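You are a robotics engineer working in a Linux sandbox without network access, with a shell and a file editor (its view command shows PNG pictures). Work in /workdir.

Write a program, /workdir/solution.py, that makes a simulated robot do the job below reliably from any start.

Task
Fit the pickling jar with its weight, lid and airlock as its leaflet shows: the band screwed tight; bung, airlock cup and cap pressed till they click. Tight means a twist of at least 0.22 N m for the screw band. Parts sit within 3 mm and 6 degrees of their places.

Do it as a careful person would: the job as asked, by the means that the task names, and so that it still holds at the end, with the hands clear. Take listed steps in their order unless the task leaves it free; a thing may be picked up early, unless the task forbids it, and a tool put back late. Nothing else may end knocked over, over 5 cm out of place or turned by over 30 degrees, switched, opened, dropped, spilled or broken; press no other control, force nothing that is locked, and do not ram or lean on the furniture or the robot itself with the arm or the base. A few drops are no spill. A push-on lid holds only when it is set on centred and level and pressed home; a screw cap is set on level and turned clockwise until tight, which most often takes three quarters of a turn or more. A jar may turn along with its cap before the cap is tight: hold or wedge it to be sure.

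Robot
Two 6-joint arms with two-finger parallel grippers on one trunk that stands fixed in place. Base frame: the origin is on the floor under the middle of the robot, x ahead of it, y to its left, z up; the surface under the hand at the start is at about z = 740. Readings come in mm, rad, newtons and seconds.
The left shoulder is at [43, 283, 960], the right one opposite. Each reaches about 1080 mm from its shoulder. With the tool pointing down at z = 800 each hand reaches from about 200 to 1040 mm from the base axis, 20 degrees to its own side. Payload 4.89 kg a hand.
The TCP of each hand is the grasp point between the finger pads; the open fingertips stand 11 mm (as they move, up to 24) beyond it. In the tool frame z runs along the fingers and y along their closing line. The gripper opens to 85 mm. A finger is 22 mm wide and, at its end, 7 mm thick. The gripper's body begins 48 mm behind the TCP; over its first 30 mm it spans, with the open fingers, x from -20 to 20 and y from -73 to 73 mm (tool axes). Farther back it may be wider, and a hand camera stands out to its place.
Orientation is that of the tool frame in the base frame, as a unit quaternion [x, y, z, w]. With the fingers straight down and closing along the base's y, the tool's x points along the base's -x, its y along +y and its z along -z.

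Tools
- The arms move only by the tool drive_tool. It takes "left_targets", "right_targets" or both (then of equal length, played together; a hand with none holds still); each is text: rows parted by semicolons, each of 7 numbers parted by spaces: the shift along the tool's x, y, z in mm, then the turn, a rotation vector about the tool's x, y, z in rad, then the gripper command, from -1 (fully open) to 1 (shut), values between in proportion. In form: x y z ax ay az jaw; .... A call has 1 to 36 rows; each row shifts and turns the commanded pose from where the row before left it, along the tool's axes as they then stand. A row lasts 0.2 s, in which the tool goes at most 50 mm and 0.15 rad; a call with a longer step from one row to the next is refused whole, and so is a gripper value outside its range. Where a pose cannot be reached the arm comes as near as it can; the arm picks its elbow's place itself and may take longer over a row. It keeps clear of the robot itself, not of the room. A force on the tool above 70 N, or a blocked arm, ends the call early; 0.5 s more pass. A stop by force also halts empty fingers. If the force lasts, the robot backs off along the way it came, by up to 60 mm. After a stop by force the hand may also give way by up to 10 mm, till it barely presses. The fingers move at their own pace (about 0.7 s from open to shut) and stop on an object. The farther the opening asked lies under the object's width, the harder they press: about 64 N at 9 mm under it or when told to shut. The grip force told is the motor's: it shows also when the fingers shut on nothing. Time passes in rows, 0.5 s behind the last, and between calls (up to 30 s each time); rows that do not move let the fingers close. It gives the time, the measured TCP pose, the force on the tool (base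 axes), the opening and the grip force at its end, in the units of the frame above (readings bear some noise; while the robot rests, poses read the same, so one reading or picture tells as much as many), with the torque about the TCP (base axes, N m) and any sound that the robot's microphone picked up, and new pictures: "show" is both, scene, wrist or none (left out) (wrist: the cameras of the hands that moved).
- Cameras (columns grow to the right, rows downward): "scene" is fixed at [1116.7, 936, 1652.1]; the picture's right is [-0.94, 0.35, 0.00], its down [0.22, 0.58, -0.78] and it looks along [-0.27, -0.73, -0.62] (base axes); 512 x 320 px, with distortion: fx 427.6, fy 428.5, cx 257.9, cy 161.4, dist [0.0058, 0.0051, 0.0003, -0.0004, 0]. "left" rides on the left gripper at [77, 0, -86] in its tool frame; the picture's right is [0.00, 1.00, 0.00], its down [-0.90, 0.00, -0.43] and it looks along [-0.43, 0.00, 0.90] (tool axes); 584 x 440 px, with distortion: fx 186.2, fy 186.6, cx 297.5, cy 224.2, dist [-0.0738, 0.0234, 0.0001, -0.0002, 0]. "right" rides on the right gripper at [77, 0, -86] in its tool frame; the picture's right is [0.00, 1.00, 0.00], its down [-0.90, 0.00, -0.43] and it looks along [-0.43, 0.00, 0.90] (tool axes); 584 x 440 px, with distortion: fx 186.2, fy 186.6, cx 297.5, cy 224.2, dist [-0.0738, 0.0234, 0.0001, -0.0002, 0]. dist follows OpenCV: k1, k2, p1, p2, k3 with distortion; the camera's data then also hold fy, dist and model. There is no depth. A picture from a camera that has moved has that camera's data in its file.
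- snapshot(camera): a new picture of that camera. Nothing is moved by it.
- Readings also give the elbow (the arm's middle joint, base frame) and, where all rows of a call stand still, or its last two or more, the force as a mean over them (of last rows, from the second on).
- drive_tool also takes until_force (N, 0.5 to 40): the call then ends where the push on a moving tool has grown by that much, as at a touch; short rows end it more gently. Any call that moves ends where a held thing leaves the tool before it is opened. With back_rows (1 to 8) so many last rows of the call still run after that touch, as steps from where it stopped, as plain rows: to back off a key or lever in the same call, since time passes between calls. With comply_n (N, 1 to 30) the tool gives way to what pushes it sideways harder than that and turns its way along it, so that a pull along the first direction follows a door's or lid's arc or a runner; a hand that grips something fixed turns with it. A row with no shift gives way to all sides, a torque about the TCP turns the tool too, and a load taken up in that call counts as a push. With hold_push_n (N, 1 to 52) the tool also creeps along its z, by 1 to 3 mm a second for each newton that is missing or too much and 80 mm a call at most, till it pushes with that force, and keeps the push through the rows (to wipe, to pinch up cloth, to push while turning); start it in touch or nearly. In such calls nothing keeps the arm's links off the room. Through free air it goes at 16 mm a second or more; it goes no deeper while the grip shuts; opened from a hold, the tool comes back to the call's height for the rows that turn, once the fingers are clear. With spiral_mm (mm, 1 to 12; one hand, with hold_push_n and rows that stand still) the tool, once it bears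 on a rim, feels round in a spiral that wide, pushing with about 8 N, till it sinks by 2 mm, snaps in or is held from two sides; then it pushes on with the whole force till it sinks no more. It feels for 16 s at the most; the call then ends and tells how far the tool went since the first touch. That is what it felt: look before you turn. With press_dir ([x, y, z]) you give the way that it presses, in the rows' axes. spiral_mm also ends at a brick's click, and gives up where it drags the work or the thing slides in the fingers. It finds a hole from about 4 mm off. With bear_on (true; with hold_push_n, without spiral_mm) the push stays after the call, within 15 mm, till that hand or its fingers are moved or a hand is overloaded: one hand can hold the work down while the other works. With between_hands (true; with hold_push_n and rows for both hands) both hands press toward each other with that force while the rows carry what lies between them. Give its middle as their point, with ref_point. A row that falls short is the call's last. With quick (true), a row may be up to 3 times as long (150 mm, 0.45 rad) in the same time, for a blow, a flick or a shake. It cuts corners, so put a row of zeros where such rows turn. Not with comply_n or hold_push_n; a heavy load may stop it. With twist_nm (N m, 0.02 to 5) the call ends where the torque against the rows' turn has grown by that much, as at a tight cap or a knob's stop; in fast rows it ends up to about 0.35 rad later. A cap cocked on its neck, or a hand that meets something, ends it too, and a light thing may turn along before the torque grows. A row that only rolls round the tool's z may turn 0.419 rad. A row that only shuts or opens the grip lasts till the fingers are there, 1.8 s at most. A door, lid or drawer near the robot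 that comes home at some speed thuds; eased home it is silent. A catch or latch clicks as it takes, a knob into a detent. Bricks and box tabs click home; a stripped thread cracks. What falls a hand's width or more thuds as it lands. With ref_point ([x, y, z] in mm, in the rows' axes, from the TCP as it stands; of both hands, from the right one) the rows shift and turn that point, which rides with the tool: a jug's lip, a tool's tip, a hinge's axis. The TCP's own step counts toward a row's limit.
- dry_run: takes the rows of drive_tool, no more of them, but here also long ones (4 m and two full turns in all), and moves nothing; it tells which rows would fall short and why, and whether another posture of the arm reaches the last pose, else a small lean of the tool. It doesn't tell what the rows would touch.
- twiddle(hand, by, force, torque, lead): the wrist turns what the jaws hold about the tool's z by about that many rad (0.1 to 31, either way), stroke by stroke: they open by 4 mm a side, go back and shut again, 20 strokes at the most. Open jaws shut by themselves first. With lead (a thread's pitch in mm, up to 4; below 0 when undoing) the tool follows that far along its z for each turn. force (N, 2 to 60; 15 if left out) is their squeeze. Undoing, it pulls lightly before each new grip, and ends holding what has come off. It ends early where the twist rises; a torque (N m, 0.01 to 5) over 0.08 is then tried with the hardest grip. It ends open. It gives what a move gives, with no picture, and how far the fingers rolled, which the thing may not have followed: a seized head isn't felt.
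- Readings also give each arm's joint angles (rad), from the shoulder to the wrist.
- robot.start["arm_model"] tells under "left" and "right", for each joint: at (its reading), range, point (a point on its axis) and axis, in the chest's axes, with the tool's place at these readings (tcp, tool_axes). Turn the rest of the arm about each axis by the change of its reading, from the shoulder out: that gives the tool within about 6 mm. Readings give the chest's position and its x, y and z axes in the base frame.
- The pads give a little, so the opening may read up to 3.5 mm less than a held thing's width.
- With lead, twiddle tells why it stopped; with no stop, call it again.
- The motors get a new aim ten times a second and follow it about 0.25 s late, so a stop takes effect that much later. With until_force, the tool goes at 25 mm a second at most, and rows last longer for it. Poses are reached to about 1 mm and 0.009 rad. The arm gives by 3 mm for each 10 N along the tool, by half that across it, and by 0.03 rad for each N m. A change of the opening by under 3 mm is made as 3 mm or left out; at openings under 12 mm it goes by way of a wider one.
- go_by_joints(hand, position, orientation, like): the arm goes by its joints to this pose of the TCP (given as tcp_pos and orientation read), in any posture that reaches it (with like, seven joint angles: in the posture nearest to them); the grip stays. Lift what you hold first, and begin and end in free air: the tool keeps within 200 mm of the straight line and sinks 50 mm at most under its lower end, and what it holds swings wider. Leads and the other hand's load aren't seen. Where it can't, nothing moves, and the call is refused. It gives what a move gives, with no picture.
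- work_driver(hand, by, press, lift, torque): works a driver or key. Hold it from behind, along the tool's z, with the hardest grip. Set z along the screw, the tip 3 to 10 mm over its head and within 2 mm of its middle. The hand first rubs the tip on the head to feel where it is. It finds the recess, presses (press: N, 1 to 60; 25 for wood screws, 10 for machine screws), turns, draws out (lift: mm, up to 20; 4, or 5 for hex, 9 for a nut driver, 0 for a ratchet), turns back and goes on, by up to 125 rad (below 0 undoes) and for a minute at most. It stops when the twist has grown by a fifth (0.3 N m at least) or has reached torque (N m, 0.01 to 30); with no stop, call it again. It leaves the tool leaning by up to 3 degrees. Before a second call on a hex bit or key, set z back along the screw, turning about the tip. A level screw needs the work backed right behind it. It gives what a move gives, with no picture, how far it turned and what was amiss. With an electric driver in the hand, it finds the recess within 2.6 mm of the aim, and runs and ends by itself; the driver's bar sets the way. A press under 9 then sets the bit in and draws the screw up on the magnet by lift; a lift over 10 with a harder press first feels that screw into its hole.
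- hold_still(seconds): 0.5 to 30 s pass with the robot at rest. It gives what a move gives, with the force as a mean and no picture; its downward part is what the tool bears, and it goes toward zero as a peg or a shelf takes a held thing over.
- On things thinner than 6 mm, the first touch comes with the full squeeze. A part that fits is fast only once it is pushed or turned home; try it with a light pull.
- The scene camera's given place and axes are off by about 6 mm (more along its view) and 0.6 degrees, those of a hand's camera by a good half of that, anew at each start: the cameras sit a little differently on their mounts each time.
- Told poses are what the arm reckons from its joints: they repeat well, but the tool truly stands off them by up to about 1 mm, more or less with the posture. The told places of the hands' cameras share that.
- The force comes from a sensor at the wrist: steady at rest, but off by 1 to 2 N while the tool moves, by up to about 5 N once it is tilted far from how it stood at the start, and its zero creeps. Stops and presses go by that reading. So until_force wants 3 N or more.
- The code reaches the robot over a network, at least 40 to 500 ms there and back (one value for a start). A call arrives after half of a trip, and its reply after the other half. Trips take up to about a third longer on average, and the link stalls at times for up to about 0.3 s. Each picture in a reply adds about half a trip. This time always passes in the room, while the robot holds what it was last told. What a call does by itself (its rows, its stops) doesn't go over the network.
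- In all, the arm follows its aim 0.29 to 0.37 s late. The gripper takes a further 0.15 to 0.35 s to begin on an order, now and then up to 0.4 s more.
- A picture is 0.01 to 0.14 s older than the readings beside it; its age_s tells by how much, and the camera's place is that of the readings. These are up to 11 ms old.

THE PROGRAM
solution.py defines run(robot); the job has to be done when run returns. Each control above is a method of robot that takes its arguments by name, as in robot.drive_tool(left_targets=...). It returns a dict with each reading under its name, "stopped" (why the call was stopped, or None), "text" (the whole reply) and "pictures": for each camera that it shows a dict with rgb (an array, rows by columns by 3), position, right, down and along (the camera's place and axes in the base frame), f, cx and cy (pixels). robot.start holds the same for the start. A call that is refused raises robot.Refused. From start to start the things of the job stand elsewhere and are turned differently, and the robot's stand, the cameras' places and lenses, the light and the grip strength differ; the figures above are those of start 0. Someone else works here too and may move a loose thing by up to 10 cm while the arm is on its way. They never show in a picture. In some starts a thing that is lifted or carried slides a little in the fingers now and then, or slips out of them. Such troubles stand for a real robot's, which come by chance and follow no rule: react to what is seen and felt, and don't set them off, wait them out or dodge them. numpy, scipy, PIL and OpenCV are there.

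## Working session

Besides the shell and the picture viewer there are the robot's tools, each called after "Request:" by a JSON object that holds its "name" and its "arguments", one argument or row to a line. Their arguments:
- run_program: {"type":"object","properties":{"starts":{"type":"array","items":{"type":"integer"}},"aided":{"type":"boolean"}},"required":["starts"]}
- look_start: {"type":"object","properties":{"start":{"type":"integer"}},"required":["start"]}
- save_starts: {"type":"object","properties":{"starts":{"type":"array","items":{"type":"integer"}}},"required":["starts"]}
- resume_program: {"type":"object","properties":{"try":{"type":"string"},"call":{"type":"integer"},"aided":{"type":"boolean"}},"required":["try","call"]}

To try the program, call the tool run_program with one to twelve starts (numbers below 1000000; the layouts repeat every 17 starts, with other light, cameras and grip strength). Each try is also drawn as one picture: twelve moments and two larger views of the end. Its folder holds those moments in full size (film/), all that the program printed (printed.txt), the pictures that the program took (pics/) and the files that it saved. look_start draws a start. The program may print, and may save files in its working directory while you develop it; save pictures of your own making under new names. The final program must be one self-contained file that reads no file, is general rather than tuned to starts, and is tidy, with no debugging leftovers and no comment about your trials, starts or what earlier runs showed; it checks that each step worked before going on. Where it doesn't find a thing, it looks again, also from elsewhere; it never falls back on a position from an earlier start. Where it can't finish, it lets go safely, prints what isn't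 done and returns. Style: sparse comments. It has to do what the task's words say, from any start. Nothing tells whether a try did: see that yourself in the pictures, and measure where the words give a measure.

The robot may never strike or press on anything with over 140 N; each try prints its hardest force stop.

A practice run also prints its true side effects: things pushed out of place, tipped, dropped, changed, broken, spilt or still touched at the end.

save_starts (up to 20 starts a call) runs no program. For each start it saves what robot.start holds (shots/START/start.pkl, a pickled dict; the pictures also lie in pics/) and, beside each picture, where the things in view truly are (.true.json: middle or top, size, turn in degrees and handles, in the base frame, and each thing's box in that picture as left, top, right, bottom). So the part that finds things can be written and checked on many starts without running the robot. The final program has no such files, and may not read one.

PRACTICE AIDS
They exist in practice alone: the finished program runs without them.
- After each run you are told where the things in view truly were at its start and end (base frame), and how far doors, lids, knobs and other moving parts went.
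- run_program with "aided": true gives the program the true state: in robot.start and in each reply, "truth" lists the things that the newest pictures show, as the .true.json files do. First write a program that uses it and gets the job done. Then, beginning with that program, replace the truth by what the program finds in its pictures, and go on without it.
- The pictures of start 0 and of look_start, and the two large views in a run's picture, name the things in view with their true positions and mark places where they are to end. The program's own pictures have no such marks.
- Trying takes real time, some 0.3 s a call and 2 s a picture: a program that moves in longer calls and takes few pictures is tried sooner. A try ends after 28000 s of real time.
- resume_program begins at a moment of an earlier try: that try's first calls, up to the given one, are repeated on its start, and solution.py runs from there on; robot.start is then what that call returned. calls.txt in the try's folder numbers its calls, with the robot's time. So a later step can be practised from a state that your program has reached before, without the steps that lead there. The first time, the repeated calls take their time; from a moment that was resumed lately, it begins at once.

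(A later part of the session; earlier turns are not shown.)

```bash
cd /workdir; cat src/e_table.py src/f_hand.py
```

```text
class Table:
    """What stands on the table, as far as it has been seen."""

    LEAFLET = np.array([(96.5, 0), (-37, 265), (-96.5, 0)])
    LEAFLET_WIDTH = 420
    TRAY = 100  # half its width
    STEP = 3
    GRID = np.stack(np.meshgrid(np.arange(450, 1200, STEP), np.arange(-690, 691, STEP), [0.0], indexing="ij"), -1)[:, :, 0]

    def __init__(self):
        self.parts, self.sockets = make_parts(), make_sockets()
        self.jar = self.parts[0]
        self.stack = [self.jar]
        self.leaflet, self.trays = None, []
        self.heaps, self.bumps = [], []
        self.sought_in_vain = {part: [] for part in self.parts}

    def others(self, but):
        return [thing for thing in self.parts + self.sockets if thing.pose is not None and thing is not but]

    def leaflet_distance(self, points):
        local = carry(np.linalg.inv(self.leaflet), points)
        front, top, back = self.LEAFLET
        faces = [(local[..., ::2] - a) @ unit([(b - a)[1], (a - b)[0]]) for a, b in ((front, top), (top, back))]
        beside = np.maximum(abs(local[..., 1]) - self.LEAFLET_WIDTH / 2, 0)
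        return np.hypot(beside, np.maximum(np.max(faces + [local[..., 2] - top[1]], 0), 0))

    def distance(self, points, but=None):
        """How far each point is from the nearest thing."""
        distance = self.leaflet_distance(points) - 5
        for past in self.past_trays(points):
            distance = np.minimum(distance, np.hypot(np.maximum(abs(past + 2) - 2, 0), np.maximum(points[..., 2] - TRAY_RIM, 0)))
        for thing in self.others(but):
            distance = np.minimum(distance, thing.distance(carry(np.linalg.inv(thing.pose), points)))
        for cloud in filter(len, (self.heaps, self.bumps)):
            distance = np.minimum(distance, cKDTree(cloud).query(points, distance_upper_bound=80)[0])
        return distance

    def find_leaflet(self, views):
        """Places the sheet so that it is white just inside its border and not just outside."""
        front, top, _ = np.insert(self.LEAFLET, 1, 0, axis=1)
        length, side = np.linalg.norm(top - front), self.LEAFLET_WIDTH / 2
        papers = [np.exp(-(view.colours[..., :2] ** 2).sum(-1) / 0.04) * (view.colours[..., 2] > 4.3) * view.open for view in views]
        best = np.array([520.0, 0, 0])
        for step, counts in ((16, (13, 20, 6)), (6, (4, 4, 4)), (2, (4, 4, 4))):
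            tries = best + lattice(counts, (step, step, step / 250))
            turns, scores = Rotation.from_rotvec(tries[:, 2:] * UP).as_matrix(), 0
            for sign in (1, -1):
                margin = sign * (step + 6)
                border = [(s * (side - margin), t * length) for s in (-1, 1) for t in np.linspace(0.05, 0.95, 7)]
                border += [(s * side, t) for s in np.linspace(-0.95, 0.95, 8) for t in (margin, length - margin)]
                points = [front + [0, y, 0] + t * (top - front) / length for y, t in border]
                points = np.array(points + [(x, s * (side - margin), 0) for s in (-1, 1) for x in np.linspace(-70, 80, 12)])
                points = points @ turns.transpose(0, 2, 1) + (tries * [1, 1, 0] + TABLE * UP)[:, None]
                scores += sign * sum(view.sample(paper, view.project(points)).mean(1) for view, paper in zip(views, papers))
            best = tries[scores.argmax()]
        if scores.max() > 0.05 * len(views):
            self.leaflet = frame((*best[:2], TABLE), rotation(best[2] * UP))

    def find_trays(self, views):
        """Looks for the two square rims in a map of edges as from straight above."""
        points, grain, total = self.GRID + TRAY_RIM * UP, 0, 1e-3
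        for view in views:
            weight = (view.shows(points) * (300 / np.linalg.norm(points - view.pose[:3, 3], axis=-1)) ** 3)[..., None]
            grain, total = grain + weight * view.grain_of(view.sample(view.tones, view.project(points))), total + weight
        grain = (grain / total).astype(np.float32)
        normals = np.array([(1, 0), (0, 1), (-1, 0), (0, -1)])[:, None]
        rim = (self.TRAY - 2) * (normals + np.linspace(-0.85, 0.85, 9)[:, None] * normals[..., ::-1])

        def scores(tries, image):
            c, s = np.cos(tries[:, 2]), np.sin(tries[:, 2])
            turns = np.moveaxis(np.array([[c, s], [-s, c]]), -1, 0)[:, None]
            cells = (rim @ turns + tries[:, None, None, :2] - self.GRID[0, 0, :2]) / self.STEP
            sides = (View.sample(image, cells[..., ::-1]) * doubled((normals @ turns)[..., ::-1])).sum(-1).mean(-1)
            return np.sort(sides)[:, :3].mean(1)

        tries = lattice((28, 56, 13), (8, 8, 0.06)) + [780, 0, 0]
        merits = np.concatenate([scores(some, cv2.GaussianBlur(grain, (0, 0), 1)) for some in np.array_split(tries, 20)])
        self.trays = []
        for _ in range(2):
            best = tries[merits.argmax()]
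            merits[np.linalg.norm((tries - best)[:, :2], axis=1) < 180] = 0
            near = best + lattice((8, 8, 7), (1, 1, 0.008))
            fine = scores(near, grain)
            if fine.max() > 0.45:
                x, y, turn = near[fine.argmax()]
                self.trays.append(frame((x, y, 0), rotation(turn * UP)))

    def past_trays(self, points):
        """For each tray, how far outside it each point lies as seen from above."""
        return [abs(carry(np.linalg.inv(tray), points)[..., :2]).max(-1) - self.TRAY for tray in self.trays]

    def floor(self, point):
        """The point on the table or a tray that lies under the given one."""
        return np.array([*point[:2], TRAY_FLOOR if any(past < 0 for past in self.past_trays(point)) else TABLE])

    @staticmethod
    def agreed(views, images, points, share=0.5):
        """A quantile of what the images show at the points, over the views that show them from near by."""
        values = np.array([view.sample(image, view.project(points)) for view, image in zip(views, images)])
        ranges = np.array([np.where(view.shows(points), np.linalg.norm(points - view.pose[:3, 3], axis=-1), np.inf) for view in views])
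        values[~(ranges < ranges.min(0) + 200)] = np.inf
        values.sort(0)
        picks = (share * np.isfinite(values).sum(0)).astype(int)
        return np.nan_to_num(np.take_along_axis(values, picks[None], 0)[0], posinf=0)

    def overhead(self, views):
        """The colours just over the table as from straight above, and how they differ from the wood round them."""
        points = self.GRID + (TABLE + 18) * UP
        colours = self.agreed(views, [view.colours for view in views], points)
        wood = np.median(colours[(abs(points[..., :2] - [830, 0]) < [150, 400]).all(-1) & (colours[..., 2] > 0)], 0)
        colours[(self.leaflet_distance(points) < 3) | (colours[..., 2] == 0)] = wood
        around = cv2.resize(ndimage.median_filter(colours[::5, ::5], (11, 11, 1)), colours.shape[1::-1])
        return colours - around * UP, colours - around

    def map_obstacles(self, views):
        """Notes coloured heaps that are none of the parts."""
        points = self.GRID[::4, ::4, None] + np.arange(TABLE + 12, TABLE + 135, 12)[:, None] * UP
        tints = [abs(view.colours @ np.array([0.89, 0.46, 0], np.float32)) for view in views]
        labels = ndimage.label((self.agreed(views, tints, points, 0.1) > 0.15) & (self.distance(points) > 14))[0]
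        footprints = np.bincount(labels[..., 0].ravel())
        self.heaps = points[np.isin(labels, np.nonzero(footprints[1:] > 30)[0] + 1)]

    def likely_spots(self, part, overhead):
        """Places where a patch of the part's size and colour stands out, with the colour's mismatch."""
        blur = np.array([1, 1, 0]) * min(part.radius, 36) / 2.2 / self.STEP
        colours, contrast = (ndimage.gaussian_filter(m, blur) for m in overhead)
        mismatch = np.linalg.norm((colours - part.colour) * [1.5, 1, 0.5], axis=-1)
        merit = np.minimum(np.linalg.norm(contrast * [1, 1, 0.5], axis=-1), 0.25) - mismatch
        merit -= 0.0015 * np.maximum(abs(self.GRID[..., :2] - [800, 0]) - [230, 430], 0).sum(-1)
        peaks = merit == ndimage.maximum_filter(merit, 7)
        spots = self.GRID[peaks] + (TABLE + 18) * UP
        free = self.distance(spots, part) > 5
        for other in self.others(part):
            free &= np.linalg.norm((spots - other.middle)[:, :2], axis=1) > other.radius * (other.tilt < 0.4)
        return [(self.floor(spots[i]), mismatch[peaks][i]) for i in np.argsort(-merit[peaks]) if free[i]][:8]

    def find(self, part, views, overhead, unlikely):
        """Looks for a part all over the table; at the unlikely places it must match better."""
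        shifts = lattice([int(3 + part.radius ** 2 / 100)] * 2 + [1], (2.4, 2.4, 4))
        best = (0.36, None)
        for spot, mismatch in self.likely_spots(part, overhead):
            if best[0] < 0.6 - mismatch / 2:
                around = spot + lattice((1, 1, 1), 15 + part.radius / 2) + part.centre * UP
                near = sorted(views, key=lambda v: np.linalg.norm(v.pose[:3, 3] - spot) - 500 * v.shows(around).mean())[:4]
                score, pose = match_resting(part, part.poses_at(spot), near, shifts, self.others(part))
                score -= 0.08 * sum(np.linalg.norm(carry(pose, UP * part.height / 2) - place) < 15 for place in unlikely)
                best = max(best, (score - mismatch / 2, pose), key=lambda fit: fit[0])
        if best[1] is not None:
            self.place(part, best[1])

    def take_stock(self, views):
        """Finds the jar and the loose parts anew, the most distinct first; what is not found has no pose."""
        unlikely = {part: self.sought_in_vain[part] + [other.middle for other in self.others(part)] for part in self.parts}
        for thing in self.parts + self.sockets:
            thing.pose = None
        self.heaps, self.bumps = [], []
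        self.find_trays(views)
        overhead, named = self.overhead(views), {part.name: part for part in self.parts}
        for part in map(named.get, ("jar", "bell", "bung", "cap", "follower", "lid", "weight", "band", "cup")):
            if part is self.jar or part not in self.stack:
                self.find(part, views, overhead, unlikely[part])
        self.map_obstacles(views)

    def place(self, part, pose):
        """Notes a part's pose; what is fitted moves with the jar, and what nearly rests on the table or a tray does so."""
        if part in self.stack:
            for fitted in self.stack:
                fitted.pose = frame((*carry(pose, UP * part.height)[:2], fitted.seat))
            return
        centre = carry(pose, UP * part.centre)
        rest = min(part.rests, key=lambda rest: abs(rest[2, 2] - pose[2, 2]) + 0.01 * angle_between(rest[:3, 2], pose[:3, 2]))
        heading = np.arctan2(*pose[1::-1, 2]) - np.arctan2(*rest[1::-1, 2])
        rest = frame(self.floor(centre), rotation(heading * UP)) @ rest
        near = angle_between(rest[:3, 2], pose[:3, 2]) < 0.09 and abs(carry(rest, UP * part.centre) - centre)[2] < 6.5
        part.pose = rest if near else pose

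    def measure(self, part, views):
        """Corrects a part's pose from close views; returns its pose as seen, or None if it is not there."""
        centre, others, least = carry(part.pose, UP * part.centre), self.others(part), part.least
        if part in self.stack:
            score, pose = match_level(part, part.pose, views, others, 12)
        elif centre[2] < TABLE + 70:
            poses = [part.pose] + part.poses_at(self.floor(centre))
            score, pose = match_resting(part, poses, views, lattice((6, 6, 1), (2, 2, 3)), others)
        else:
            if part.seat + part.height < self.jar.top[2]:
                (score, pose), least = match_level(part, frame((*centre[:2], part.seat)), views, others, 6), 0.28
            else:
                score, pose = match_resting(part, [frame(centre - UP * part.centre)], views, lattice((5, 5, 4), 2), others)
            if score < part.least + 0.1:
                astray = self.match_on_jar(part, views)
                if astray[0] > max(score, part.least) + 0.13:
                    score, pose = astray
        if score < least:
            self.sought_in_vain[part].append(part.middle)
            return None
        self.place(part, pose)
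        return pose

    def match_on_jar(self, part, views):
        """The best score and pose of a part that may have come to rest anywhere on the jar."""
        top = max((fitted.top for fitted in self.stack), key=lambda top: top[2])
        poses = part.poses_at(top) + [frame((*top[:2], z)) for z in np.arange(part.entered, top[2], 5)]
        return match_resting(part, poses, views, lattice((12, 12, 0), 2.4), self.others(part))

    def confirm(self, part, view):
        """Tells whether one more view shows the part where it is thought to be, unless the gripper hides it."""
        if view.shows(carry(part.pose, part.skin())).mean() < 0.5:
            return True
        score, pose = match_level(part, part.pose, [view], self.others(part), 7.5)
        return score > 0.35 and np.linalg.norm(pose - part.pose) < 3.5

    def find_sockets(self, part, views):
        """Notes the tray's sockets near a part, where they may be in the fingers' way."""
        spot = frame((*part.middle[:2], TRAY_FLOOR))
        for socket in self.sockets:
            socket.pose = None
        for socket in self.sockets:
            shifts = lattice((32, 32, 0), 1.6)
            shifts = shifts[self.distance(spot[:3, 3] + shifts + socket.height * UP) > socket.radius - 3]
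            if len(shifts):
                score, pose = match_resting(socket, [spot], views, shifts, ())
                socket.pose = pose if score > 0.5 else None

    def bare_spots(self, part, near):
        """A few clear places for the part, not far from that point."""
        spots, best = lattice((12, 30, 0), 10) + [760, 0, TABLE], []
        room = np.min([self.distance(spots + z * UP, part) for z in (15, 70)], 0)
        cost = np.maximum(85 - room, 0) + 0.08 * np.linalg.norm(spots - near, axis=1)
        for _ in range(3):
            best.append(self.floor(spots[cost.argmin()]))
            cost[np.linalg.norm(spots - best[-1], axis=1) < 130] = np.inf
        return best
class Hand:
    """One arm with its gripper and camera."""

    MARGIN = 18

    def __init__(self, job, side):
        self.job, self.side = job, side
        self.sign = 1 if side == "left" else -1
        self.arm = Arm(side, job.reading["arm_model"][side], job.reading["chest position"])
        self.opening = FULL_OPENING
        self.load = self.grip = self.hold = self.sight = self.other = None
        self.mount = np.eye(4)
        self.tare()

    def read(self, name):
        return np.array(self.job.reading[f"{self.side}_{name}"], float)

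    @property
    def pose(self):
        return frame(self.read("tcp_pos"), Rotation.from_quat(self.read("orientation")).as_matrix())

    @property
    def joints(self):
        return np.delete(self.read("joint angles"), 2)

    @property
    def force(self):
        return self.read("wrist_force") - self.zero[0]

    @property
    def torque(self):
        return self.read("torque") - self.zero[1]

    def tare(self):
        self.zero = self.read("wrist_force"), self.read("torque")

    def look(self, at_load=False):
        picture = self.job.robot.snapshot(camera=self.side)["pictures"][self.side]
        load = [carry(self.hold, self.load.skin())] if self.load and not at_load else []
        return View(picture, self.mount, self.pose, gripper_hulls(self.read("grip_width")) + load)

    def send(self, rows, **options):
        """Plays the rows and tells whether they were stopped."""
        jaw = np.clip(1 - (self.opening + 0.5) / 43, -1, 1)
        for first in range(0, len(rows), 36):
            text = ";".join(" ".join(f"{v:.5f}" for v in (*row, jaw)) for row in rows[first:first + 36])
            reply = self.job.reading = self.job.robot.drive_tool(**{f"{self.side}_targets": text}, **options)
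            self.job.heard += str(reply.get("heard", ""))
            if self.load and "held thing" in (reply["stopped"] or ""):
                part, self.load = self.load, None
                part.pose = self.pose @ self.hold
                raise Lost(f"the {part.name} left the fingers")
            if reply["stopped"]:
                return True
        return False

    def follow(self, poses, pace=40, **options):
        """Goes through the poses in straight lines, at most pace mm a row."""
        rows, here = [], self.pose
        for pose in poses:
            shift, turn = pose[:3, 3] - here[:3, 3], rotation_vector(here[:3, :3].T @ pose[:3, :3])
            count = int(max(np.linalg.norm(shift) / pace, np.linalg.norm(turn) / 0.145)) + 1
            rows += [(*(shift / count @ here[:3, :3] @ rotation(turn * i / count)), *(turn / count)) for i in range(count)]
            here = pose
        return self.send(rows, **options)

    def move(self, *poses, pace=40):
        stopped = self.follow(poses, pace)
        if stopped or np.linalg.norm(self.pose[:3, 3] - poses[-1][:3, 3]) > 12:
            raise Trouble(f"the {self.side} arm was held up")

    def shift(self, by, pace=40, **options):
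        return self.follow([shifted(self.pose, by)], pace, **options)

    def settle(self, pose, pace=40):
        """Goes to the pose and trims what is left of the error."""
        for _ in range(4):
            self.move(pose, pace=pace)
            if np.linalg.norm((self.pose - pose)[:2, 3]) < 0.4:
                break

    def bear(self, force):
        """Moves up or down until the hand presses with that force."""
        floor = self.pose[2, 3] - 4
        for _ in range(5):
            missing = force - self.force[2]
            if abs(missing) < 1.5 + force / 10 or (missing > 0 and self.pose[2, 3] < floor):
                break
            self.shift(-0.48 * missing * UP, 3)

    def set_opening(self, opening):
        self.opening = min(opening, FULL_OPENING)
        self.send([np.zeros(6)])

    def close_on(self, grip):
        """Shuts the fingers and tells whether they found the width that they should."""
        self.grip = grip
        self.set_opening(grip.width - 10)
        return self.opening + 1.2 < self.read("grip_width") < grip.width + 2.5

    def balls(self, poses, opening, points=()):
        """Centres and radii of balls that cover the arm, the gripper and points in the tool frame."""
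        balls = np.vstack([gripper_balls(opening), np.pad(np.reshape(points, (-1, 3)), ((0, 0), (0, 1)))])
        centres = np.einsum("...ij,nj->...ni", poses[..., :3, :3], balls[:, :3]) + poses[..., None, :3, 3]
        links, link_radii = self.arm.link_balls(self.arm.joints(poses)[0])
        return np.concatenate([centres, links], -2), np.concatenate([balls[:, 3], link_radii + 6])

    def room(self, poses, alone=False):
        """The clearance of arm and load at each pose; alone, the other arm does not count."""
        centres, radii = self.balls(poses, self.opening, carry(self.hold, self.load.skin()) if self.load else ())
        distance = np.minimum(self.job.table.distance(centres, self.load or self.other.load), centres[..., 2] - TABLE - 15)
        return ((distance if alone else np.minimum(distance, self.other.distance(centres))) - radii).min(-1)

    def lowest(self, poses):
        """The height of the lowest point of fingers and load at each pose."""
        centres, radii = self.balls(poses, self.opening, carry(self.hold, self.load.skin()) if self.load else ())
        return (centres[..., 2] - radii).min(-1)

    def can_stand(self, poses):
        return self.arm.joints(poses)[1] & (self.room(poses) > 14)

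    def strain(self, q):
        """A cost for joint angles far from the present ones or near the wrist's dead point."""
        return np.linalg.norm(q - self.joints, axis=-1) + 20 * np.maximum(abs(q[..., 4] - np.pi / 2) - 0.8, 0)

    def distance(self, points):
        """How far each point is from this arm, with a wide berth."""
        body = carry(self.pose, [(0, 0, z) for z in range(-270, 1, 45)] + [CAMERA[:3, 3]])
        return cKDTree(np.vstack([self.arm.link_balls(self.joints)[0], body])).query(points, distance_upper_bound=200)[0] - 85

    def waypoints(self, pose):
        """Reachable joint angles at and over a pose."""
        inward = unit((self.arm.base - pose[:3, 3]) * [1, 1, 0])
        shifts = [np.zeros(3), -40 * pose[:3, 2], -90 * pose[:3, 2] + 40 * UP]
        shifts += [up * UP + back * inward for up in (35, 80, 140, 210, 290) for back in (0, up / 2)]
        q, reachable = self.arm.joints(np.array([shifted(pose, s) for s in shifts]))
        return [q[0]] + list(q[1:][reachable[1:]])

    def route(self, goal):
        """The shortest clear way to the goal over a few waypoints, as poses."""
        first, last = self.waypoints(self.pose), self.waypoints(goal)
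        high = self.arm.joints(np.array([frame((x, self.sign * 280, 1130), DOWN) for x in (600, 780)]))[0]
        nodes = np.array(first + last + list(high))
        places = self.arm.poses(nodes)[:, :3, 3]
        a, b = 0, len(first)
        ends = np.clip(self.room(np.array([self.pose, goal])), -3, 8) - 2

        def length(i, j):
            return max(np.linalg.norm(places[i] - places[j]), 260 * abs(nodes[i] - nodes[j]).max())

        def stretch(i, j, step):
            return self.arm.poses(np.linspace(nodes[i], nodes[j], int(length(i, j) / step) + 2))

        @cache
        def clear(i, j):
            poses = stretch(i, j, 12)
            wanted = [end + 0.15 * np.linalg.norm(poses[:, :3, 3] - places[k], axis=1) for end, k in zip(ends, (a, b))]
            return (self.room(poses) >= np.minimum(np.min(wanted, 0), self.MARGIN)).all()

        ways = [list(dict.fromkeys([a, i, *via, j, b])) for i in range(b) for j in range(b, b + len(last))
                for via in ([], [len(nodes) - 2], [len(nodes) - 1])]
        for way in sorted(ways, key=lambda way: sum(length(*pair) + 5 for pair in pairwise(way))):
            if all(clear(*pair) for pair in pairwise(way)):
                return [pose for pair in pairwise(way) for pose in stretch(*pair, 33)][1:]
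        raise Trouble(f"no clear way for the {self.side} arm")

    def travel(self, goal):
        self.move(*self.route(goal), pace=48)

    def park(self):
        rest = frame((520, self.sign * 520, 1090), DOWN)
        if np.linalg.norm(self.pose - rest) > 10:
            self.travel(rest)
```

```bash
cd /workdir; cat src/g_job.py
```

```text
class Job:
    """The steps of the leaflet."""

    TIGHT, PITCH = 0.36, 4
    BACK = frame(-130 * UP)
    STANDING = (0, -10, 10, -20, 20, -30, 30, -40)
    LYING = (-45, -60, -75, -90, 90, 75, 60, 45)
    NUDGES = [0.65 * k ** 0.5 * np.array([np.cos(2.4 * k), np.sin(2.4 * k)]) for k in range(18)]
    STATIONS = [(800, 260, 960, yaw, 0) for yaw in (2.2, 1.1, 0, -1.1, -2.2)]
    STATIONS += [(780, 120, 970, 0, -0.2), (900, 160, 950, 0, 0.35), (780, 410, 950, 0, 0)]

    def __init__(self, robot):
        self.robot, self.reading, self.heard = robot, robot.start, ""
        self.table = Table()
        self.jar, *self.parts = self.table.parts
        self.follower, self.weight, self.lid, self.band, self.bung, self.cup, self.bell, self.cap = self.parts
        self.base = dict(zip(self.parts, [self.jar] * 3 + [self.lid] * 2 + [self.bung] + [self.cup] * 2))
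        self.hands = left, right = Hand(self, "left"), Hand(self, "right")
        left.other, right.other = right, left
        self.surveys = 0

    def locate_leaflet(self):
        """The leaflet is the one tall thing in the arms' way; it is looked for from above."""
        views = {hand: [] for hand in self.hands}
        for y in (330, 250):
            for hand in self.hands:
                hand.move(shifted(hand.pose, UP * max(1080 - hand.pose[2, 3], 0)))
                for x, z, lean in ((720, 1090, -0.15), (860, 1080, 0.15)):
                    hand.move(frame((x, hand.sign * y, z), tool_axes(0, lean)))
                    views[hand].append(hand.look())
            self.table.find_leaflet(sum(views.values(), [View(self.robot.start["pictures"]["scene"])]))
            if self.table.leaflet is not None:
                return views
        raise Trouble("the leaflet is not in sight")

    def survey(self):
        """Looks over the whole table, each time from other places; the first time it also calibrates the cameras."""
        first = self.table.leaflet is None
        views = self.locate_leaflet() if first else {hand: [] for hand in self.hands}
        top = max(part.seat + part.height for part in self.parts[:len(self.table.stack)])
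        shift = np.array([(0, 0, 0), (-45, 50, 0), (20, -45, 0)][self.surveys % 3]) + max(top - 920, 0) * UP
        self.surveys += 1
        for hand in self.hands:
            hand.other.park()
            hand.set_opening(FULL_OPENING)
            for *place, yaw, lean in self.STATIONS:
                pose = frame((place + shift) * [1, hand.sign, 1], tool_axes(hand.sign * yaw, lean))
                if hand.can_stand(pose):
                    hand.travel(pose)
                    views[hand].append(hand.look())
            if first:
                hand.mount = find_mount(views[hand])
        views = [View(v.picture, hand.mount, v.tool, v.bodies) for hand in self.hands for v in views[hand]]
        if first:
            self.table.find_leaflet(views)
        self.table.take_stock(views)

    def inspect(self, hand, part, axes):
        """Measures a part from two sides, if possible with the tool's axes as given; returns the views."""
        hand.other.park()
        views = []
        for side in (-1, 1):
            rays = [(side * u, v, 1) for u, v in ((0.3, -0.35), (0.6, -0.1), (0, -0.5), (0.75, 0.15), (0.6, -0.6))]
            spots = [carry(CAMERA, distance * unit(ray)) for distance in (135, 160, 190, 240) for ray in rays]
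            turns = [axes] + [tool_axes(yaw, lean) for lean in (0, -0.4, 0.4) for yaw in (0, 1.6, -1.6, 2.7, -2.7)]
            poses = np.array([frame(part.top - turn @ spot, turn) for turn in turns for spot in spots])
            clear = hand.can_stand(poses) & (hand.lowest(poses) > part.top[2] + 5)
            for view in views:
                clear &= unit((poses @ CAMERA)[:, :3, 3] - part.top) @ unit(view.pose[:3, 3] - part.top) < np.cos(0.35)
            if clear.any():
                hand.travel(poses[clear.argmax()])
                views.append(hand.look())
        seen = self.table.measure(part, views) if views else None
        if seen is None:
            raise Lost(f"the {part.name} is not where it was")
        if len(views) > 1 and not part.clear:
            # A resting part's height is known, so what is seen of it trims the camera's place.
            hand.mount = shifted(hand.mount, 0.5 * carry(seen - part.pose, UP * part.centre)[2] * CAMERA[2, :3])
        return views

    def look_at(self, part):
        self.inspect(min(self.hands, key=lambda hand: np.linalg.norm(hand.arm.base - part.top)), part, DOWN)

    def offset(self, part):
        """How far the part is from the jar's axis."""
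        return np.linalg.norm((part.middle - self.jar.top)[:2])

    def is_on(self, part):
        """Whether the part has found its way onto the jar, fastened or not."""
        level = part.tilt < (0.35 if part is self.bung else 0.12)
        return level and self.offset(part) < 6 and part.pose[2, 3] < part.entered + 2.5

    def options(self, hand, part, at, hold, opening):
        """Tool poses all round a part that rests at a pose, and what each costs."""
        poses = at @ np.array([frame(axes=rotation(UP * turn)) for turn in np.arange(36) * np.pi / 18]) @ np.linalg.inv(hold)
        rise = max(part.entry + 22 - at[2, 3], 30) if at[2, 3] > TABLE + 80 else 45
        path = np.array([shifted(poses, share * rise * UP) for share in (0, 0.4, 1)])
        centres, radii = hand.balls(path, opening)
        room = (self.table.distance(centres, part) - radii).min(-1)
        floor = min(carry(at, part.skin())[:, 2].min(), TRAY_FLOOR)
        height = (centres[0, ..., 2] - np.where(radii > 10, radii + 24, radii)).min(-1) - floor
        (q, *_), reachable = hand.arm.joints(path)
        lean = np.arccos(np.clip(-poses[:, 2, 2], -1, 1))
        cost = 2 * np.maximum(10 - room.min(0), 0) + 0.5 * np.maximum(25 - room[-1], 0)
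        cost += 10 * lean * (1 + lean) + 6 * np.maximum(-poses[:, 2, 0], 0) + 25 * abs(poses[:, 2, 1]) + hand.strain(q)
        return poses, np.where(reachable.all(0) & (room.min(0) > 0) & (height > 1), cost, np.inf)

    def choose(self, part, at, grip, leans, hands, then=None):
        """The cost, hand and tool pose that suit a part at that pose best; with then, the hold must suit that pose too."""
        best = np.inf, None, None
        for hand in hands:
            for hold in map(grip.hold, leans):
                poses, cost = self.options(hand, part, at, hold, grip.width + grip.slack)
                if then is not None and cost.min() < best[0]:
                    cost = cost + self.options(hand, part, then, hold, grip.width + 5)[1].min()
                if cost.min() < best[0]:
                    best = cost.min(), hand, poses[cost.argmin()]
        return best

    def reach_for(self, part, grip, leans, opening, then=None):
        """Brings the best hand over the part; returns it and its pose at the part."""
        _, hand, pose = self.choose(part, part.pose, grip, leans, self.hands, then)
        if hand:
            hand.set_opening(opening)
            views = self.inspect(hand, part, pose[:3, :3])
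            if self.is_on(part):
                part.pose = frame(part.middle - UP * part.height / 2)
            elif part.top[2] < TABLE + 80:
                self.table.find_sockets(part, views)
            _, hand, pose = self.choose(part, part.pose, grip, leans, [hand], then)
        if not hand:
            raise Cramped(f"no hand can get at the {part.name}")
        hand.travel(shifted(pose, 30 * UP if pose[2, 3] > TABLE + 80 else 45 * UP))
        return hand, pose

    def grasp(self, part, grip, leans, then=None):
        """Closes a hand on the part and returns that hand."""
        hand, pose = self.reach_for(part, grip, leans, grip.width + grip.slack, then)
        above = carry(part.pose, part.skin())[:, 2].max() - carry(part.pose, UP * grip.height)[2] + grip.inset + 4
        for gap, pace in ((above, 10), (0, 2.5)):
            if hand.follow([shifted(pose, gap * UP)], pace, until_force=4):
                self.table.bumps += [carry(pose, (0, s * (hand.opening / 2 + 4), fingertip(hand.opening) - 2)) for s in (-1, 1)]
                raise Trouble(f"the fingers met something at the {part.name}")
            if gap and not self.table.confirm(part, hand.look()):
                raise Trouble(f"the {part.name} has been moved")
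        hand.settle(pose)
        hand.tare()
        if not hand.close_on(grip):
            raise Trouble(f"the fingers missed the {part.name}")
        hand.hold = np.linalg.inv(hand.pose) @ part.pose
        hand.hold[1, 3] = 0
        return hand

    def pick(self, part, grip, leans, then=None):
        """Lifts the part in a hold that suits its next pose; returns the hand."""
        hand = self.grasp(part, grip, leans, then)
        part.pose, hand.sight = hand.pose @ hand.hold, hand.look()
        if not self.table.confirm(part, hand.sight):
            raise Trouble(f"the {part.name} sits badly in the fingers")
        hand.load, part.lifted = part, True
        hand.move(shifted(hand.pose, 45 * UP), pace=15)
        return hand

    def check_hold(self, hand):
        """Notes and returns how far the load has slid along the fingers."""
        part, view = hand.load, hand.look(at_load=True)
        slide, score = match_held(part, hand.hold, hand.sight, view)
        if score < 0.33:
            raise Trouble(f"the {part.name} has shifted in the fingers")
        if slide:
            hand.hold, hand.sight = shifted(hand.hold, slide * UP), view
        return slide

    def release(self, hand, part):
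        """Opens only a little at first, so that the fingers guide the part as it settles."""
        hand.load, part.pose = None, hand.pose @ hand.hold
        for play in (2.2, hand.grip.slack):
            hand.set_opening(hand.grip.width + play)
        hand.move(shifted(hand.pose, UP * (part.height - hand.grip.height + 28)), pace=12)

    def set_down(self, hand, *goals):
        """Lowers the load until it rests, at the handiest of those poses."""
        poses, costs = zip(*[self.options(hand, hand.load, goal, hand.hold, hand.grip.width + hand.grip.slack) for goal in goals])
        pose = np.concatenate(poses)[np.argmin(costs)]
        hand.travel(shifted(pose, 45 * UP))
        hand.move(shifted(pose, 14 * UP), pace=10)
        hand.shift(-24 * UP, 1.5, until_force=3.5)
        self.release(hand, hand.load)

    def leans(self, pose):
        return self.STANDING if pose[2, 2] > 0.8 else self.LYING

    def meeting(self, giver, hold):
        """Poses over the table at which one hand offers its load and the other takes it in that hold."""
        taker = giver.other
        mine, theirs = gripper_balls(giver.grip.width + giver.grip.slack), gripper_balls(taker.opening)
        links = [giver.hold @ frame(axes=rotation(turn * UP)) @ np.linalg.inv(hold) for turn in np.arange(72) * np.pi / 36]
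        gaps = np.array([(cdist(mine[:, :3], carry(link, theirs[:, :3])) - mine[:, 3:] - theirs[:, 3]).min() for link in links])
        links = np.array(links)[gaps == ndimage.maximum_filter(gaps, 45, mode="wrap")]
        turns = [tool_axes(-giver.sign * (1.57 + yaw), 1.1 + lean) @ rotation(roll * UP) for yaw, lean, roll in lattice((3, 3, 8), (0.3, 0.15, 0.37))]
        offers = np.array([frame((x, 0, z), turn) for turn in turns for x in (680, 780) for z in (1050, 1150)])
        pairs = np.stack([np.repeat(offers, len(links), 0), (offers[:, None] @ links).reshape(-1, 4, 4)], 1)
        cost = 0
        for hand, poses in zip((giver, taker), pairs.swapaxes(0, 1)):
            (q, q_back), reachable = hand.arm.joints(np.array([poses, poses @ self.BACK]))
            facing = hand.sign * poses[:, 1, 2] < -0.3
            cost = cost + np.where(reachable.all(0) & facing, hand.strain(q) + 10 * abs(q - q_back).max(1), np.inf)
        for offer, take in pairs[np.argsort(cost)[:np.isfinite(cost).sum()]]:
            if min(hand.room(np.array([pose, pose @ self.BACK]), alone=True).min() for hand, pose in ((giver, offer), (taker, take))) > 20:
                return offer, take
        raise Trouble("the hands cannot meet")

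    def pass_over(self, giver, grip, lean=-30):
        """Passes the load to the other hand, which is returned."""
        part, taker = giver.load, giver.other
        taker.set_opening(grip.width + 20)
        offer, take = self.meeting(giver, grip.hold(lean))
        giver.travel(offer)
        taker.travel(take @ self.BACK)
        take = shifted(take, self.check_hold(giver) * offer[:3, 2])
        taker.move(take @ frame(-25 * UP), pace=20)
        taken = not taker.follow([take], 2.5, until_force=5) and taker.close_on(grip)
        if taken:
            taker.load, taker.hold, giver.load = part, np.linalg.inv(taker.pose) @ giver.pose @ giver.hold, None
        idle = giver if taken else taker
        idle.set_opening((giver.grip if taken else grip).width + 14)
        idle.move(idle.pose @ self.BACK, pace=20)
        idle.park()
        if not taken:
            raise Trouble(f"the {taker.side} hand missed the {part.name}")
        return taker

    def stand_up(self, part):
        """Takes a part by its foot, passes it to the other hand and sets it down upright."""
        hand = self.pass_over(self.pick(part, part.foot_grip, (180, 160, -160, 115, -115, 90, -90)), part.grip)
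        goals = [frame(spot) for spot in self.table.bare_spots(part, (760, hand.sign * 150, TABLE))]
        part.pose = goals[0]
        self.set_down(hand, *goals)

    def lay_clear(self, part, seat):
        """Moves a part that can't go straight to the jar to a bare spot, in a pose from which it can."""
        grip, leans, rests = part.grip, self.leans(part.pose), part.rests[:1]
        if part is self.cup:
            grip, leans, rests = part.foot_grip, (-90, 90, -135, 135), part.rests[1::3]

        def cost(goal):
            there = self.choose(part, part.pose, grip, leans, self.hands, goal)[0]
            return there if np.isinf(there) else there + self.choose(part, goal, part.grip, self.leans(goal), self.hands, seat)[0]

        goals = [shifted(rest, spot) for spot in self.table.bare_spots(part, (part.middle + self.jar.top) / 2) for rest in rests]
        goal = min(goals, key=cost)
        if part is not self.cup and np.isinf(cost(goal)):
            self.stand_up(part)
        else:
            self.set_down(self.pick(part, grip, leans, goal), goal)

    def fetch(self, part, seat):
        """Picks the part up; if no hand can, it is looked at closely, and then laid elsewhere."""
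        for count in range(4):
            if count == 1:
                self.look_at(part)
            elif count:
                self.lay_clear(part, seat)
            with suppress(Cramped):
                return self.pick(part, part.grip, self.leans(part.pose), seat)
        raise Trouble(f"no hand can take the {part.name} to the jar")

    def set_on(self, part):
        """Picks the part up and lowers it onto what is already fitted."""
        below = self.base[part]
        seat = frame((*below.top[:2], part.entered))
        hand = self.fetch(part, seat)
        poses, cost = self.options(hand, part, seat, hand.hold, part.grip.width + 5)
        axes = poses[cost.argmin(), :3, :3]
        spin = axes @ hand.hold[:3, :3]
        self.inspect(hand, below, axes)

        def over(height, nudge=(0, 0)):
            return frame((*(below.top[:2] + nudge), height), spin) @ np.linalg.inv(hand.hold)

        hand.travel(over(part.entry + 22))
        for nudge in self.NUDGES:
            hand.move(over(part.entry + 12, nudge), pace=10)
            self.check_hold(hand)
            hand.settle(over(part.entry + 4, nudge), pace=10)
            hand.shift(UP * (part.seat - part.entry - 7), 1.5, until_force=9 if part is self.bung else 3.5)
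            if (hand.pose @ hand.hold)[2, 3] < part.entered:
                break
        else:
            hand.shift(UP * (part.entry + 22 - (hand.pose @ hand.hold)[2, 3]), 10)
            raise Trouble(f"the {part.name} does not go in")
        self.release(hand, part)
        part.pose = frame((*below.top[:2], part.seat + 2))
        if part is not self.follower:
            self.inspect(hand, part, hand.pose[:3, :3])
            if not self.is_on(part):
                raise Trouble(f"the {part.name} sits askew")

    def centre(self, part):
        """Shuts the fingers on the stem crosswise, then circles it, so that the jar's neck nudges the weight to the middle."""
        hand = self.grasp(self.jar, Grip(10, 130, 3.5, 7), (0,))
        hand.set_opening(17)
        pose = hand.pose @ frame(axes=rotation(np.copysign(np.pi / 2, -hand.arm.inward * hand.joints[5]) * UP))
        pose[:2, 3] = self.jar.top[:2]
        hand.settle(pose)
        hand.set_opening(0)
        hand.move(*[shifted(pose, (2.8 * np.cos(a), 2.8 * np.sin(a), 1.5)) for a in np.arange(14) * np.pi / 6], pace=1.6)
        hand.settle(shifted(pose, 1.5 * UP), 1.6)
        hand.shift(-3 * UP, 1, until_force=3.5)
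        hand.set_opening(17)
        hand.move(shifted(hand.pose, 35 * UP), pace=12)
        self.table.measure(self.jar, self.inspect(hand, part, hand.pose[:3, :3]))
        if self.offset(part) > 2.5:
            raise Trouble(f"the {part.name} is off the middle")

    def click_home(self, hand):
        """Presses down until something clicks, and eases off again."""
        for _ in range(24):
            if "snap" in self.heard or hand.force[2] > 53:
                break
            hand.shift([*np.clip(0.1 * hand.force[:2], -0.4, 0.4), -3], 1.5)
        hand.bear(0)

    def press_top(self, part):
        hand, pose = self.reach_for(part, Grip(0, part.height + 1, 0), (0, -10, 10, -20, 20), 0)
        hand.settle(shifted(pose, 7 * UP), 10)
        hand.tare()
        if not hand.shift(-17 * UP, 1.5, until_force=3.5):
            raise Trouble(f"the fingers missed the {part.name}")
        self.click_home(hand)
        hand.shift(25 * UP, 12)
        self.check_fast(hand, part, "snap" in self.heard)

    def press_held(self, part):
        hand = self.grasp(part, part.grip, (0, -10, 10, -20, 20))
        self.click_home(hand)
        self.release(hand, part)
        self.check_fast(hand, part, "snap" in self.heard)

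    def regrip(self, hand, turn):
        """Lets go of the band, turns the wrist and takes hold again at the proper height."""
        hand.bear(0)
        hand.set_opening(self.band.grip.width + 10)
        hand.shift(UP * (self.band.seat + 2 - (hand.pose @ hand.hold)[2, 3]), 10)
        hand.send([(0, 0, 0, 0, 0, turn / 16)] * (16 if turn else 0))
        hand.tare()
        hand.set_opening(self.band.grip.width - 10)

    def tighten(self, hand):
        """Bears down, so that the jar stays put, and turns in small steps; returns the greatest twist."""
        twist = 0
        for push in (17, 17, 17, 23, 29, 35):
            hand.bear(push)
            hand.send([(0, 0, 0, 0, 0, 0.04), np.zeros(6), np.zeros(6)])
            twist = max(twist, hand.torque[2])
            if twist > self.TIGHT or (push > 17 and twist < 0.13):
                break
        hand.bear(0)
        return twist

    def screw(self, band):
        hand = self.grasp(band, band.grip, (0,))
        twist = 0
        for _ in range(6):
            at = hand.arm.inward * hand.joints[5]
            if at > 2:
                self.regrip(hand, -2.75 - at)
                at = -2.75
            hand.bear(7)
            if hand.send([(0, 0, 0.09 * self.PITCH / (2 * np.pi), 0, 0, 0.09)] * int((2.55 - at) / 0.09), twist_nm=0.1):
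                self.regrip(hand, 0)
                twist = self.tighten(hand)
                if twist > 0.13:
                    break
        hand.bear(0)
        self.release(hand, band)
        self.check_fast(hand, band, twist > 0.28)

    def check_fast(self, hand, part, felt):
        """The click or the twist must have been felt, and the part must be seen level at its height."""
        part.pose = frame((*part.middle[:2], part.seat + 1))
        self.inspect(hand, part, hand.pose[:3, :3])
        if not felt or part.pose[2, 3] > part.seat + 5 or part.tilt > 0.105:
            raise Trouble(f"the {part.name} is not fast")

    def let_go(self):
        """Puts back what is held, opens the fingers and lifts the hands."""
        for hand in self.hands:
            if hand.load:
                self.set_down(hand, hand.load.pose)
            elif hand.pose[2, 3] < 1000:
                if hand.read("grip_force") > 3:
                    hand.set_opening(hand.read("grip_width") + 8)
                hand.shift(45 * UP, 12)

    def search(self, part):
        """Looks on the jar if the part may have ended there, and else over the whole table."""
        if self.jar.pose is not None and (part.pose is None or self.offset(part) < 40):
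            part.pose = frame((*self.jar.top[:2], part.seat + 6))
            with suppress(Lost):
                return self.look_at(part)
        part.pose = None
        self.survey()

    def attempt(self, part):
        if part.pose is None or self.jar.pose is None:
            raise Lost(f"the {part.name if part.pose is None else 'jar'} is not in sight")
        if not self.is_on(part):
            self.set_on(part)
        if part is self.weight or (part is self.follower and self.offset(part) > 1.2):
            self.centre(part)
        elif part is self.band:
            self.screw(part)
        elif part in (self.bung, self.cap):
            self.press_top(part)
        elif part is self.cup:
            self.press_held(part)

    def fit(self, part):
        self.heard, self.table.bumps, lost = "", [], False
        for count in range(1, 8):
            try:
                if count > 1:
                    self.let_go()
                if lost:
                    self.search(part)
                self.attempt(part)
                self.table.stack.append(part)
                return self.table.place(part, part.pose)
            except Trouble as trouble:
                print(f"Trying again: {trouble}.")
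                lost = isinstance(trouble, Lost) or count % 3 == 0
        raise Trouble(f"the {part.name} could not be fitted")


def run(robot):
    job = Job(robot)
    try:
        job.survey()
        for part in job.parts:
            job.fit(part)
        print("The jar is fitted.")
    except (Trouble, robot.Refused) as trouble:
        missing = ", ".join(part.name for part in job.parts if part not in job.table.stack)
        print(f"Stopped: {trouble}. Not fitted: {missing}.")
        with suppress(Trouble, robot.Refused):
            job.let_go()
    if job.table.leaflet is not None:
        for hand in job.hands:
            with suppress(Trouble, robot.Refused):
                hand.park()
```

```bash
cd /workdir; cat dev/t_flip.py; echo ------; cat dev/t_again.py; echo ------; cat dev/logs.py; echo -----; cat dev/mess.py; echo ----; cat dev/show.sh; cat dev/dv.py
```

```text
exec(open('/workdir/dev/dv.py').read())
for name in sys.argv[2:]:
  out=[]
  for run in RUNS:
    if run[:3]<sys.argv[1]: continue
    L=load(run); I=[i for i,e in enumerate(L[:-1]) if e['tag']==L[i+1]['tag']=='inspect '+name and L[i-1]['tag']!=e['tag']]
    for i in I[:3]:
        t=truth(L[i],name)
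        if not t or t['centre'][2]>800 or 5<t['tilt']<175: continue
        p=P[name]; V=[view(e,e['mount']) for e in L[i:i+2]]; spot=np.array([*t['centre'][:2],t['foot_top_z'][0]])
        r=[match_resting(p,[shifted(q,spot)],V,lattice((2,2,0),1.5),()) for q in p.rests if abs(q[2,2])>.99]
        N=[sum(len(visible_edges(p,q,v)[0]) for v in V) for _,q in r]
        out.append('%s%s %.0f/%.0f/%.1f'%(run[-3:],'INV'*(t['tilt']>90),100*r[0][0],100*r[1][0],N[1]/N[0]))
  print(name,' | '.join(out))
------
exec(open('/workdir/dev/dv.py').read())
LOG=[]; _mr=match_resting
def match_resting(part,*a):
    r=_mr(part,*a); LOG.append((part.name,r[0],carry(r[1],UP*part.height/2))); return r
for run in sys.argv[1:]:
    L=load(run); G=[]
    for i,e in enumerate(L):
        if e['tag']=='survey':
            if L[i-1]['tag']!='survey': G.append([])
            G[-1].append(e)
    for S in G[1:]:
        tb=Table(); T=S[-1]['all']; t=T['pickling leaflet']; tb.leaflet=frame((*t['centre'][:2],TABLE),rotation([0,0,np.radians(t['yaw']-90)])); LOG.clear()
        for p in tb.parts:
            t=T[NAMES[p.name]]; p.lifted=t['tilt']>5 and p.name!='cup'; p.pose=S[0]['poses'][p.name]
            if p is not tb.jar and t['centre'][2]>840 and np.linalg.norm(np.subtract(t['centre'],T['pickling jar']['centre'])[:2])<4: tb.stack.append(p)
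        tb.take_stock([view(e,e['mount']) for e in S]); out=run[-3:]+' t%d'%S[0]['t']
        for p in tb.parts:
            if p in tb.stack[1:]: continue
            t=T[NAMES[p.name]]; c=t['centre']; good=[l[1] for l in LOG if l[0]==p.name and np.linalg.norm(l[2]-c)<8]; bad=[l[1] for l in LOG if l[0]==p.name and np.linalg.norm(l[2]-c)>=8]
            err=-1 if p.pose is None else np.linalg.norm(p.middle-c)
            if t['tilt']>5 or not 0<=err<4: out+=' |%s(%d) %.0f/%.0f err %.0f t%.0f'%(p.name,t['tilt'],100*max(good+[0]),100*max(bad+[0]),err,-1 if p.pose is None else np.degrees(p.tilt))
        print(out,flush=True)
------
import sys,pickle,numpy as np,cv2,glob
NAMES={'jar':'pickling jar','follower':'pickle follower','weight':'stone weight','lid':'pickling lid','band':'screw band','bung':'rubber bung','cup':'airlock cup','bell':'airlock bell','cap':'airlock cap'}
def load(run):
    L=pickle.load(open(glob.glob(f'/workdir/runs/*{run}*/log.pkl')[-1],'rb'))
    return L
def rgb(e): return cv2.imdecode(e['png'],1)
def pic(e): return dict(e['pic'],rgb=rgb(e))
def sheet(ims,out,cols=6,labels=None):
    h,w=ims[0].shape[:2]; M=np.zeros((h*((len(ims)+cols-1)//cols),w*min(cols,len(ims)),3),np.uint8)
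    for j,im in enumerate(ims):
        im=np.ascontiguousarray(im)
        if labels: cv2.putText(im,str(labels[j]),(3,12),0,0.42,(255,0,255),1,cv2.LINE_AA)
        M[h*(j//cols):h*(j//cols+1),w*(j%cols):w*(j%cols+1)]=im
    cv2.imwrite(out,M[...,::-1])
if __name__=='__main__':
    np.set_printoptions(suppress=True,precision=1)
    if sys.argv[1]=='held':
        for run in sys.argv[2:]:
            for i,e in enumerate(load(run)):
                if e.get('load'):
                    t={x['name']:x for x in e['truth']}.get(NAMES[e['load']])
                    if t: print(run,i,e['t'],e['tag'],e['load'],(np.linalg.inv(e['pose'])@[*t['centre'],1])[:3],t['tilt'],e['width'])
    else:
        L=load(sys.argv[2]); x0,y0,x1,y1=map(int,sys.argv[3].split(',')); sc=float(sys.argv[4]); I=list(map(int,sys.argv[6:]))
        sheet([cv2.resize(rgb(L[i])[y0:y1,x0:x1],None,fx=sc,fy=sc,interpolation=cv2.INTER_CUBIC) for i in I],'/workdir/v/m1.png',int(sys.argv[5]),['%d %s'%(i,L[i]['tag']) for i in I])
-----
def mess(job):
    for part,tilt in ((job.follower,114),(job.lid,180),(job.band,180),(job.bung,180),(job.bell,90),(job.cap,180)):
        print('MESS',part.name)
        try:
            giver=job.pick(part,part.grip,job.STANDING)
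            rests=[q for q in part.rests if abs(np.degrees(np.arccos(q[2,2]))-tilt)<3]
            taker=job.pass_over(giver,part.foot_grip,150 if tilt==180 else 90)
            job.set_down(taker,*[shifted(q,s) for q in rests[::3] for s in job.table.bare_spots(part,(800,taker.sign*250,740))])
        except Trouble as e:
            print('Trying again: MESS',e); job.let_go()
_survey=Job.survey
def _s(job):
    first=job.table.leaflet is None; _survey(job)
    if first: mess(job); _survey(job)
Job.survey=_s
----
#!/bin/bash
# show.sh run from-regex to-regex : compact log
awk -v a="$2" -v b="$3" '$0~a{p=1} p{print} p&&$0~b&&!($0~a){exit}' /workdir/runs/*$1/log.txt | grep -v -e 'move<travel' -e 'find_sockets' -e ' survey *$' -e 'set_opening<reach' | sed -e 's/  */ /g' -e 's/\[ /[/g' -e 's/ \]/]/g' -e 's/stopped in row.*: the/STOP/' -e 's/ q-*[0-9.]* / /' | cut -c1-140
import sys,glob,numpy as np,cv2,time
sys.path.insert(0,'/workdir/dev')
from logs import load,pic,rgb,sheet,NAMES
exec('\n\n'.join(open(f).read() for f in sorted(glob.glob('/workdir/src/*.py'))))
np.set_printoptions(suppress=True,precision=2,linewidth=200)
def view(e,mount=np.eye(4),load=False): return View(pic(e),mount,e.get('pose'),(gripper_hulls(e['width']) if e['side'] else [])+([carry(e['hold'],P[e['load']].skin())] if load and e.get('load') else []))
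def true_pose(part,t):
    tilt=np.radians(t['tilt']); yaw=np.radians(t['yaw'])
    ax=rotation([0,0,yaw])@rotation([tilt,0,0])@UP if t['tilt']>20 else UP
    foot=np.array(t['centre'])-ax*part.height/2
    if t['tilt']<3: foot[2]=t['foot_top_z'][0]
    return axis_frame(foot,ax)
def truth(e,name,key='truth'):
    T={x['name']:x for x in e['truth']} if key=='truth' else e['all']
    return T.get(NAMES.get(name,name))
def crop(v,part,pose,size=300,draw=True,others=(),span=1.25,dots=None):
    px=v.project(carry(pose,part.skin(24))); c=(px.max(0)+px.min(0))/2; h=max((px.max(0)-px.min(0)).max()/2*span,10); k=size/(2*h)
    A=np.array([[k,0,size/2-k*c[0]],[0,k,size/2-k*c[1]]]); im=cv2.warpAffine(v.rgb,A,(size,size),flags=cv2.INTER_CUBIC).clip(0,255).astype(np.uint8)
    if draw:
        for p in visible_edges(part,pose,v,others)[1]: cv2.circle(im,tuple(np.round(8*(A@[*p,1])).astype(int)),8,(255,0,255),-1,cv2.LINE_AA,3)
    return im
_M={}
def mount(run,side):
    import os,pickle
    f=f'/workdir/v/mount_{run}_{side}.npy'
    if not os.path.exists(f):
        L=load(run); V=[view(e) for e in L if e['tag'] in('survey','start','calib','high') and e['side']==side]
        np.save(f,find_mount(V))
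    return np.load(f)
P={p.name:p for p in make_parts()}
import pickle,os
RUNS=[d.split('/')[-2] for d in sorted(glob.glob('/workdir/runs/01[3-9]*/log.pkl')+glob.glob('/workdir/runs/0[2-9]*/log.pkl'))]
def survey(run):
    L=load(run); S=[]
    for e in L:
        if e['tag'] not in('scene','start','high','survey','calib'): break
        S.append(e)
    return S,[view(e,mount(run,e['side']) if e['side'] else np.eye(4)) for e in S],S[-1]['all']
class Plot:
    def __init__(s,x0,x1,y0,y1,n=520,g=.5):
        s.b=(x0,x1,y0,y1); s.n=n; s.im=np.full((n,n,3),255,np.uint8)
        for v in np.arange(-5,5,g): cv2.line(s.im,s.p(v,y0),s.p(v,y1),(200,)*3 if abs(v)>1e-6 else (0,)*3); cv2.line(s.im,s.p(x0,v),s.p(x1,v),(200,)*3 if abs(v)>1e-6 else (0,)*3)
    def p(s,x,y): x0,x1,y0,y1=s.b; return int((x-x0)/(x1-x0)*s.n),int((y1-y)/(y1-y0)*s.n)
    def dot(s,x,y,c,r=2): cv2.circle(s.im,s.p(x,y),r,c,-1)
COL=dict(jar=(128,128,0),follower=(0,180,0),weight=(0,0,0),lid=(0,220,220),band=(140,70,20),bung=(255,0,0),cup=(255,0,255),bell=(0,0,255),cap=(230,210,0))
```

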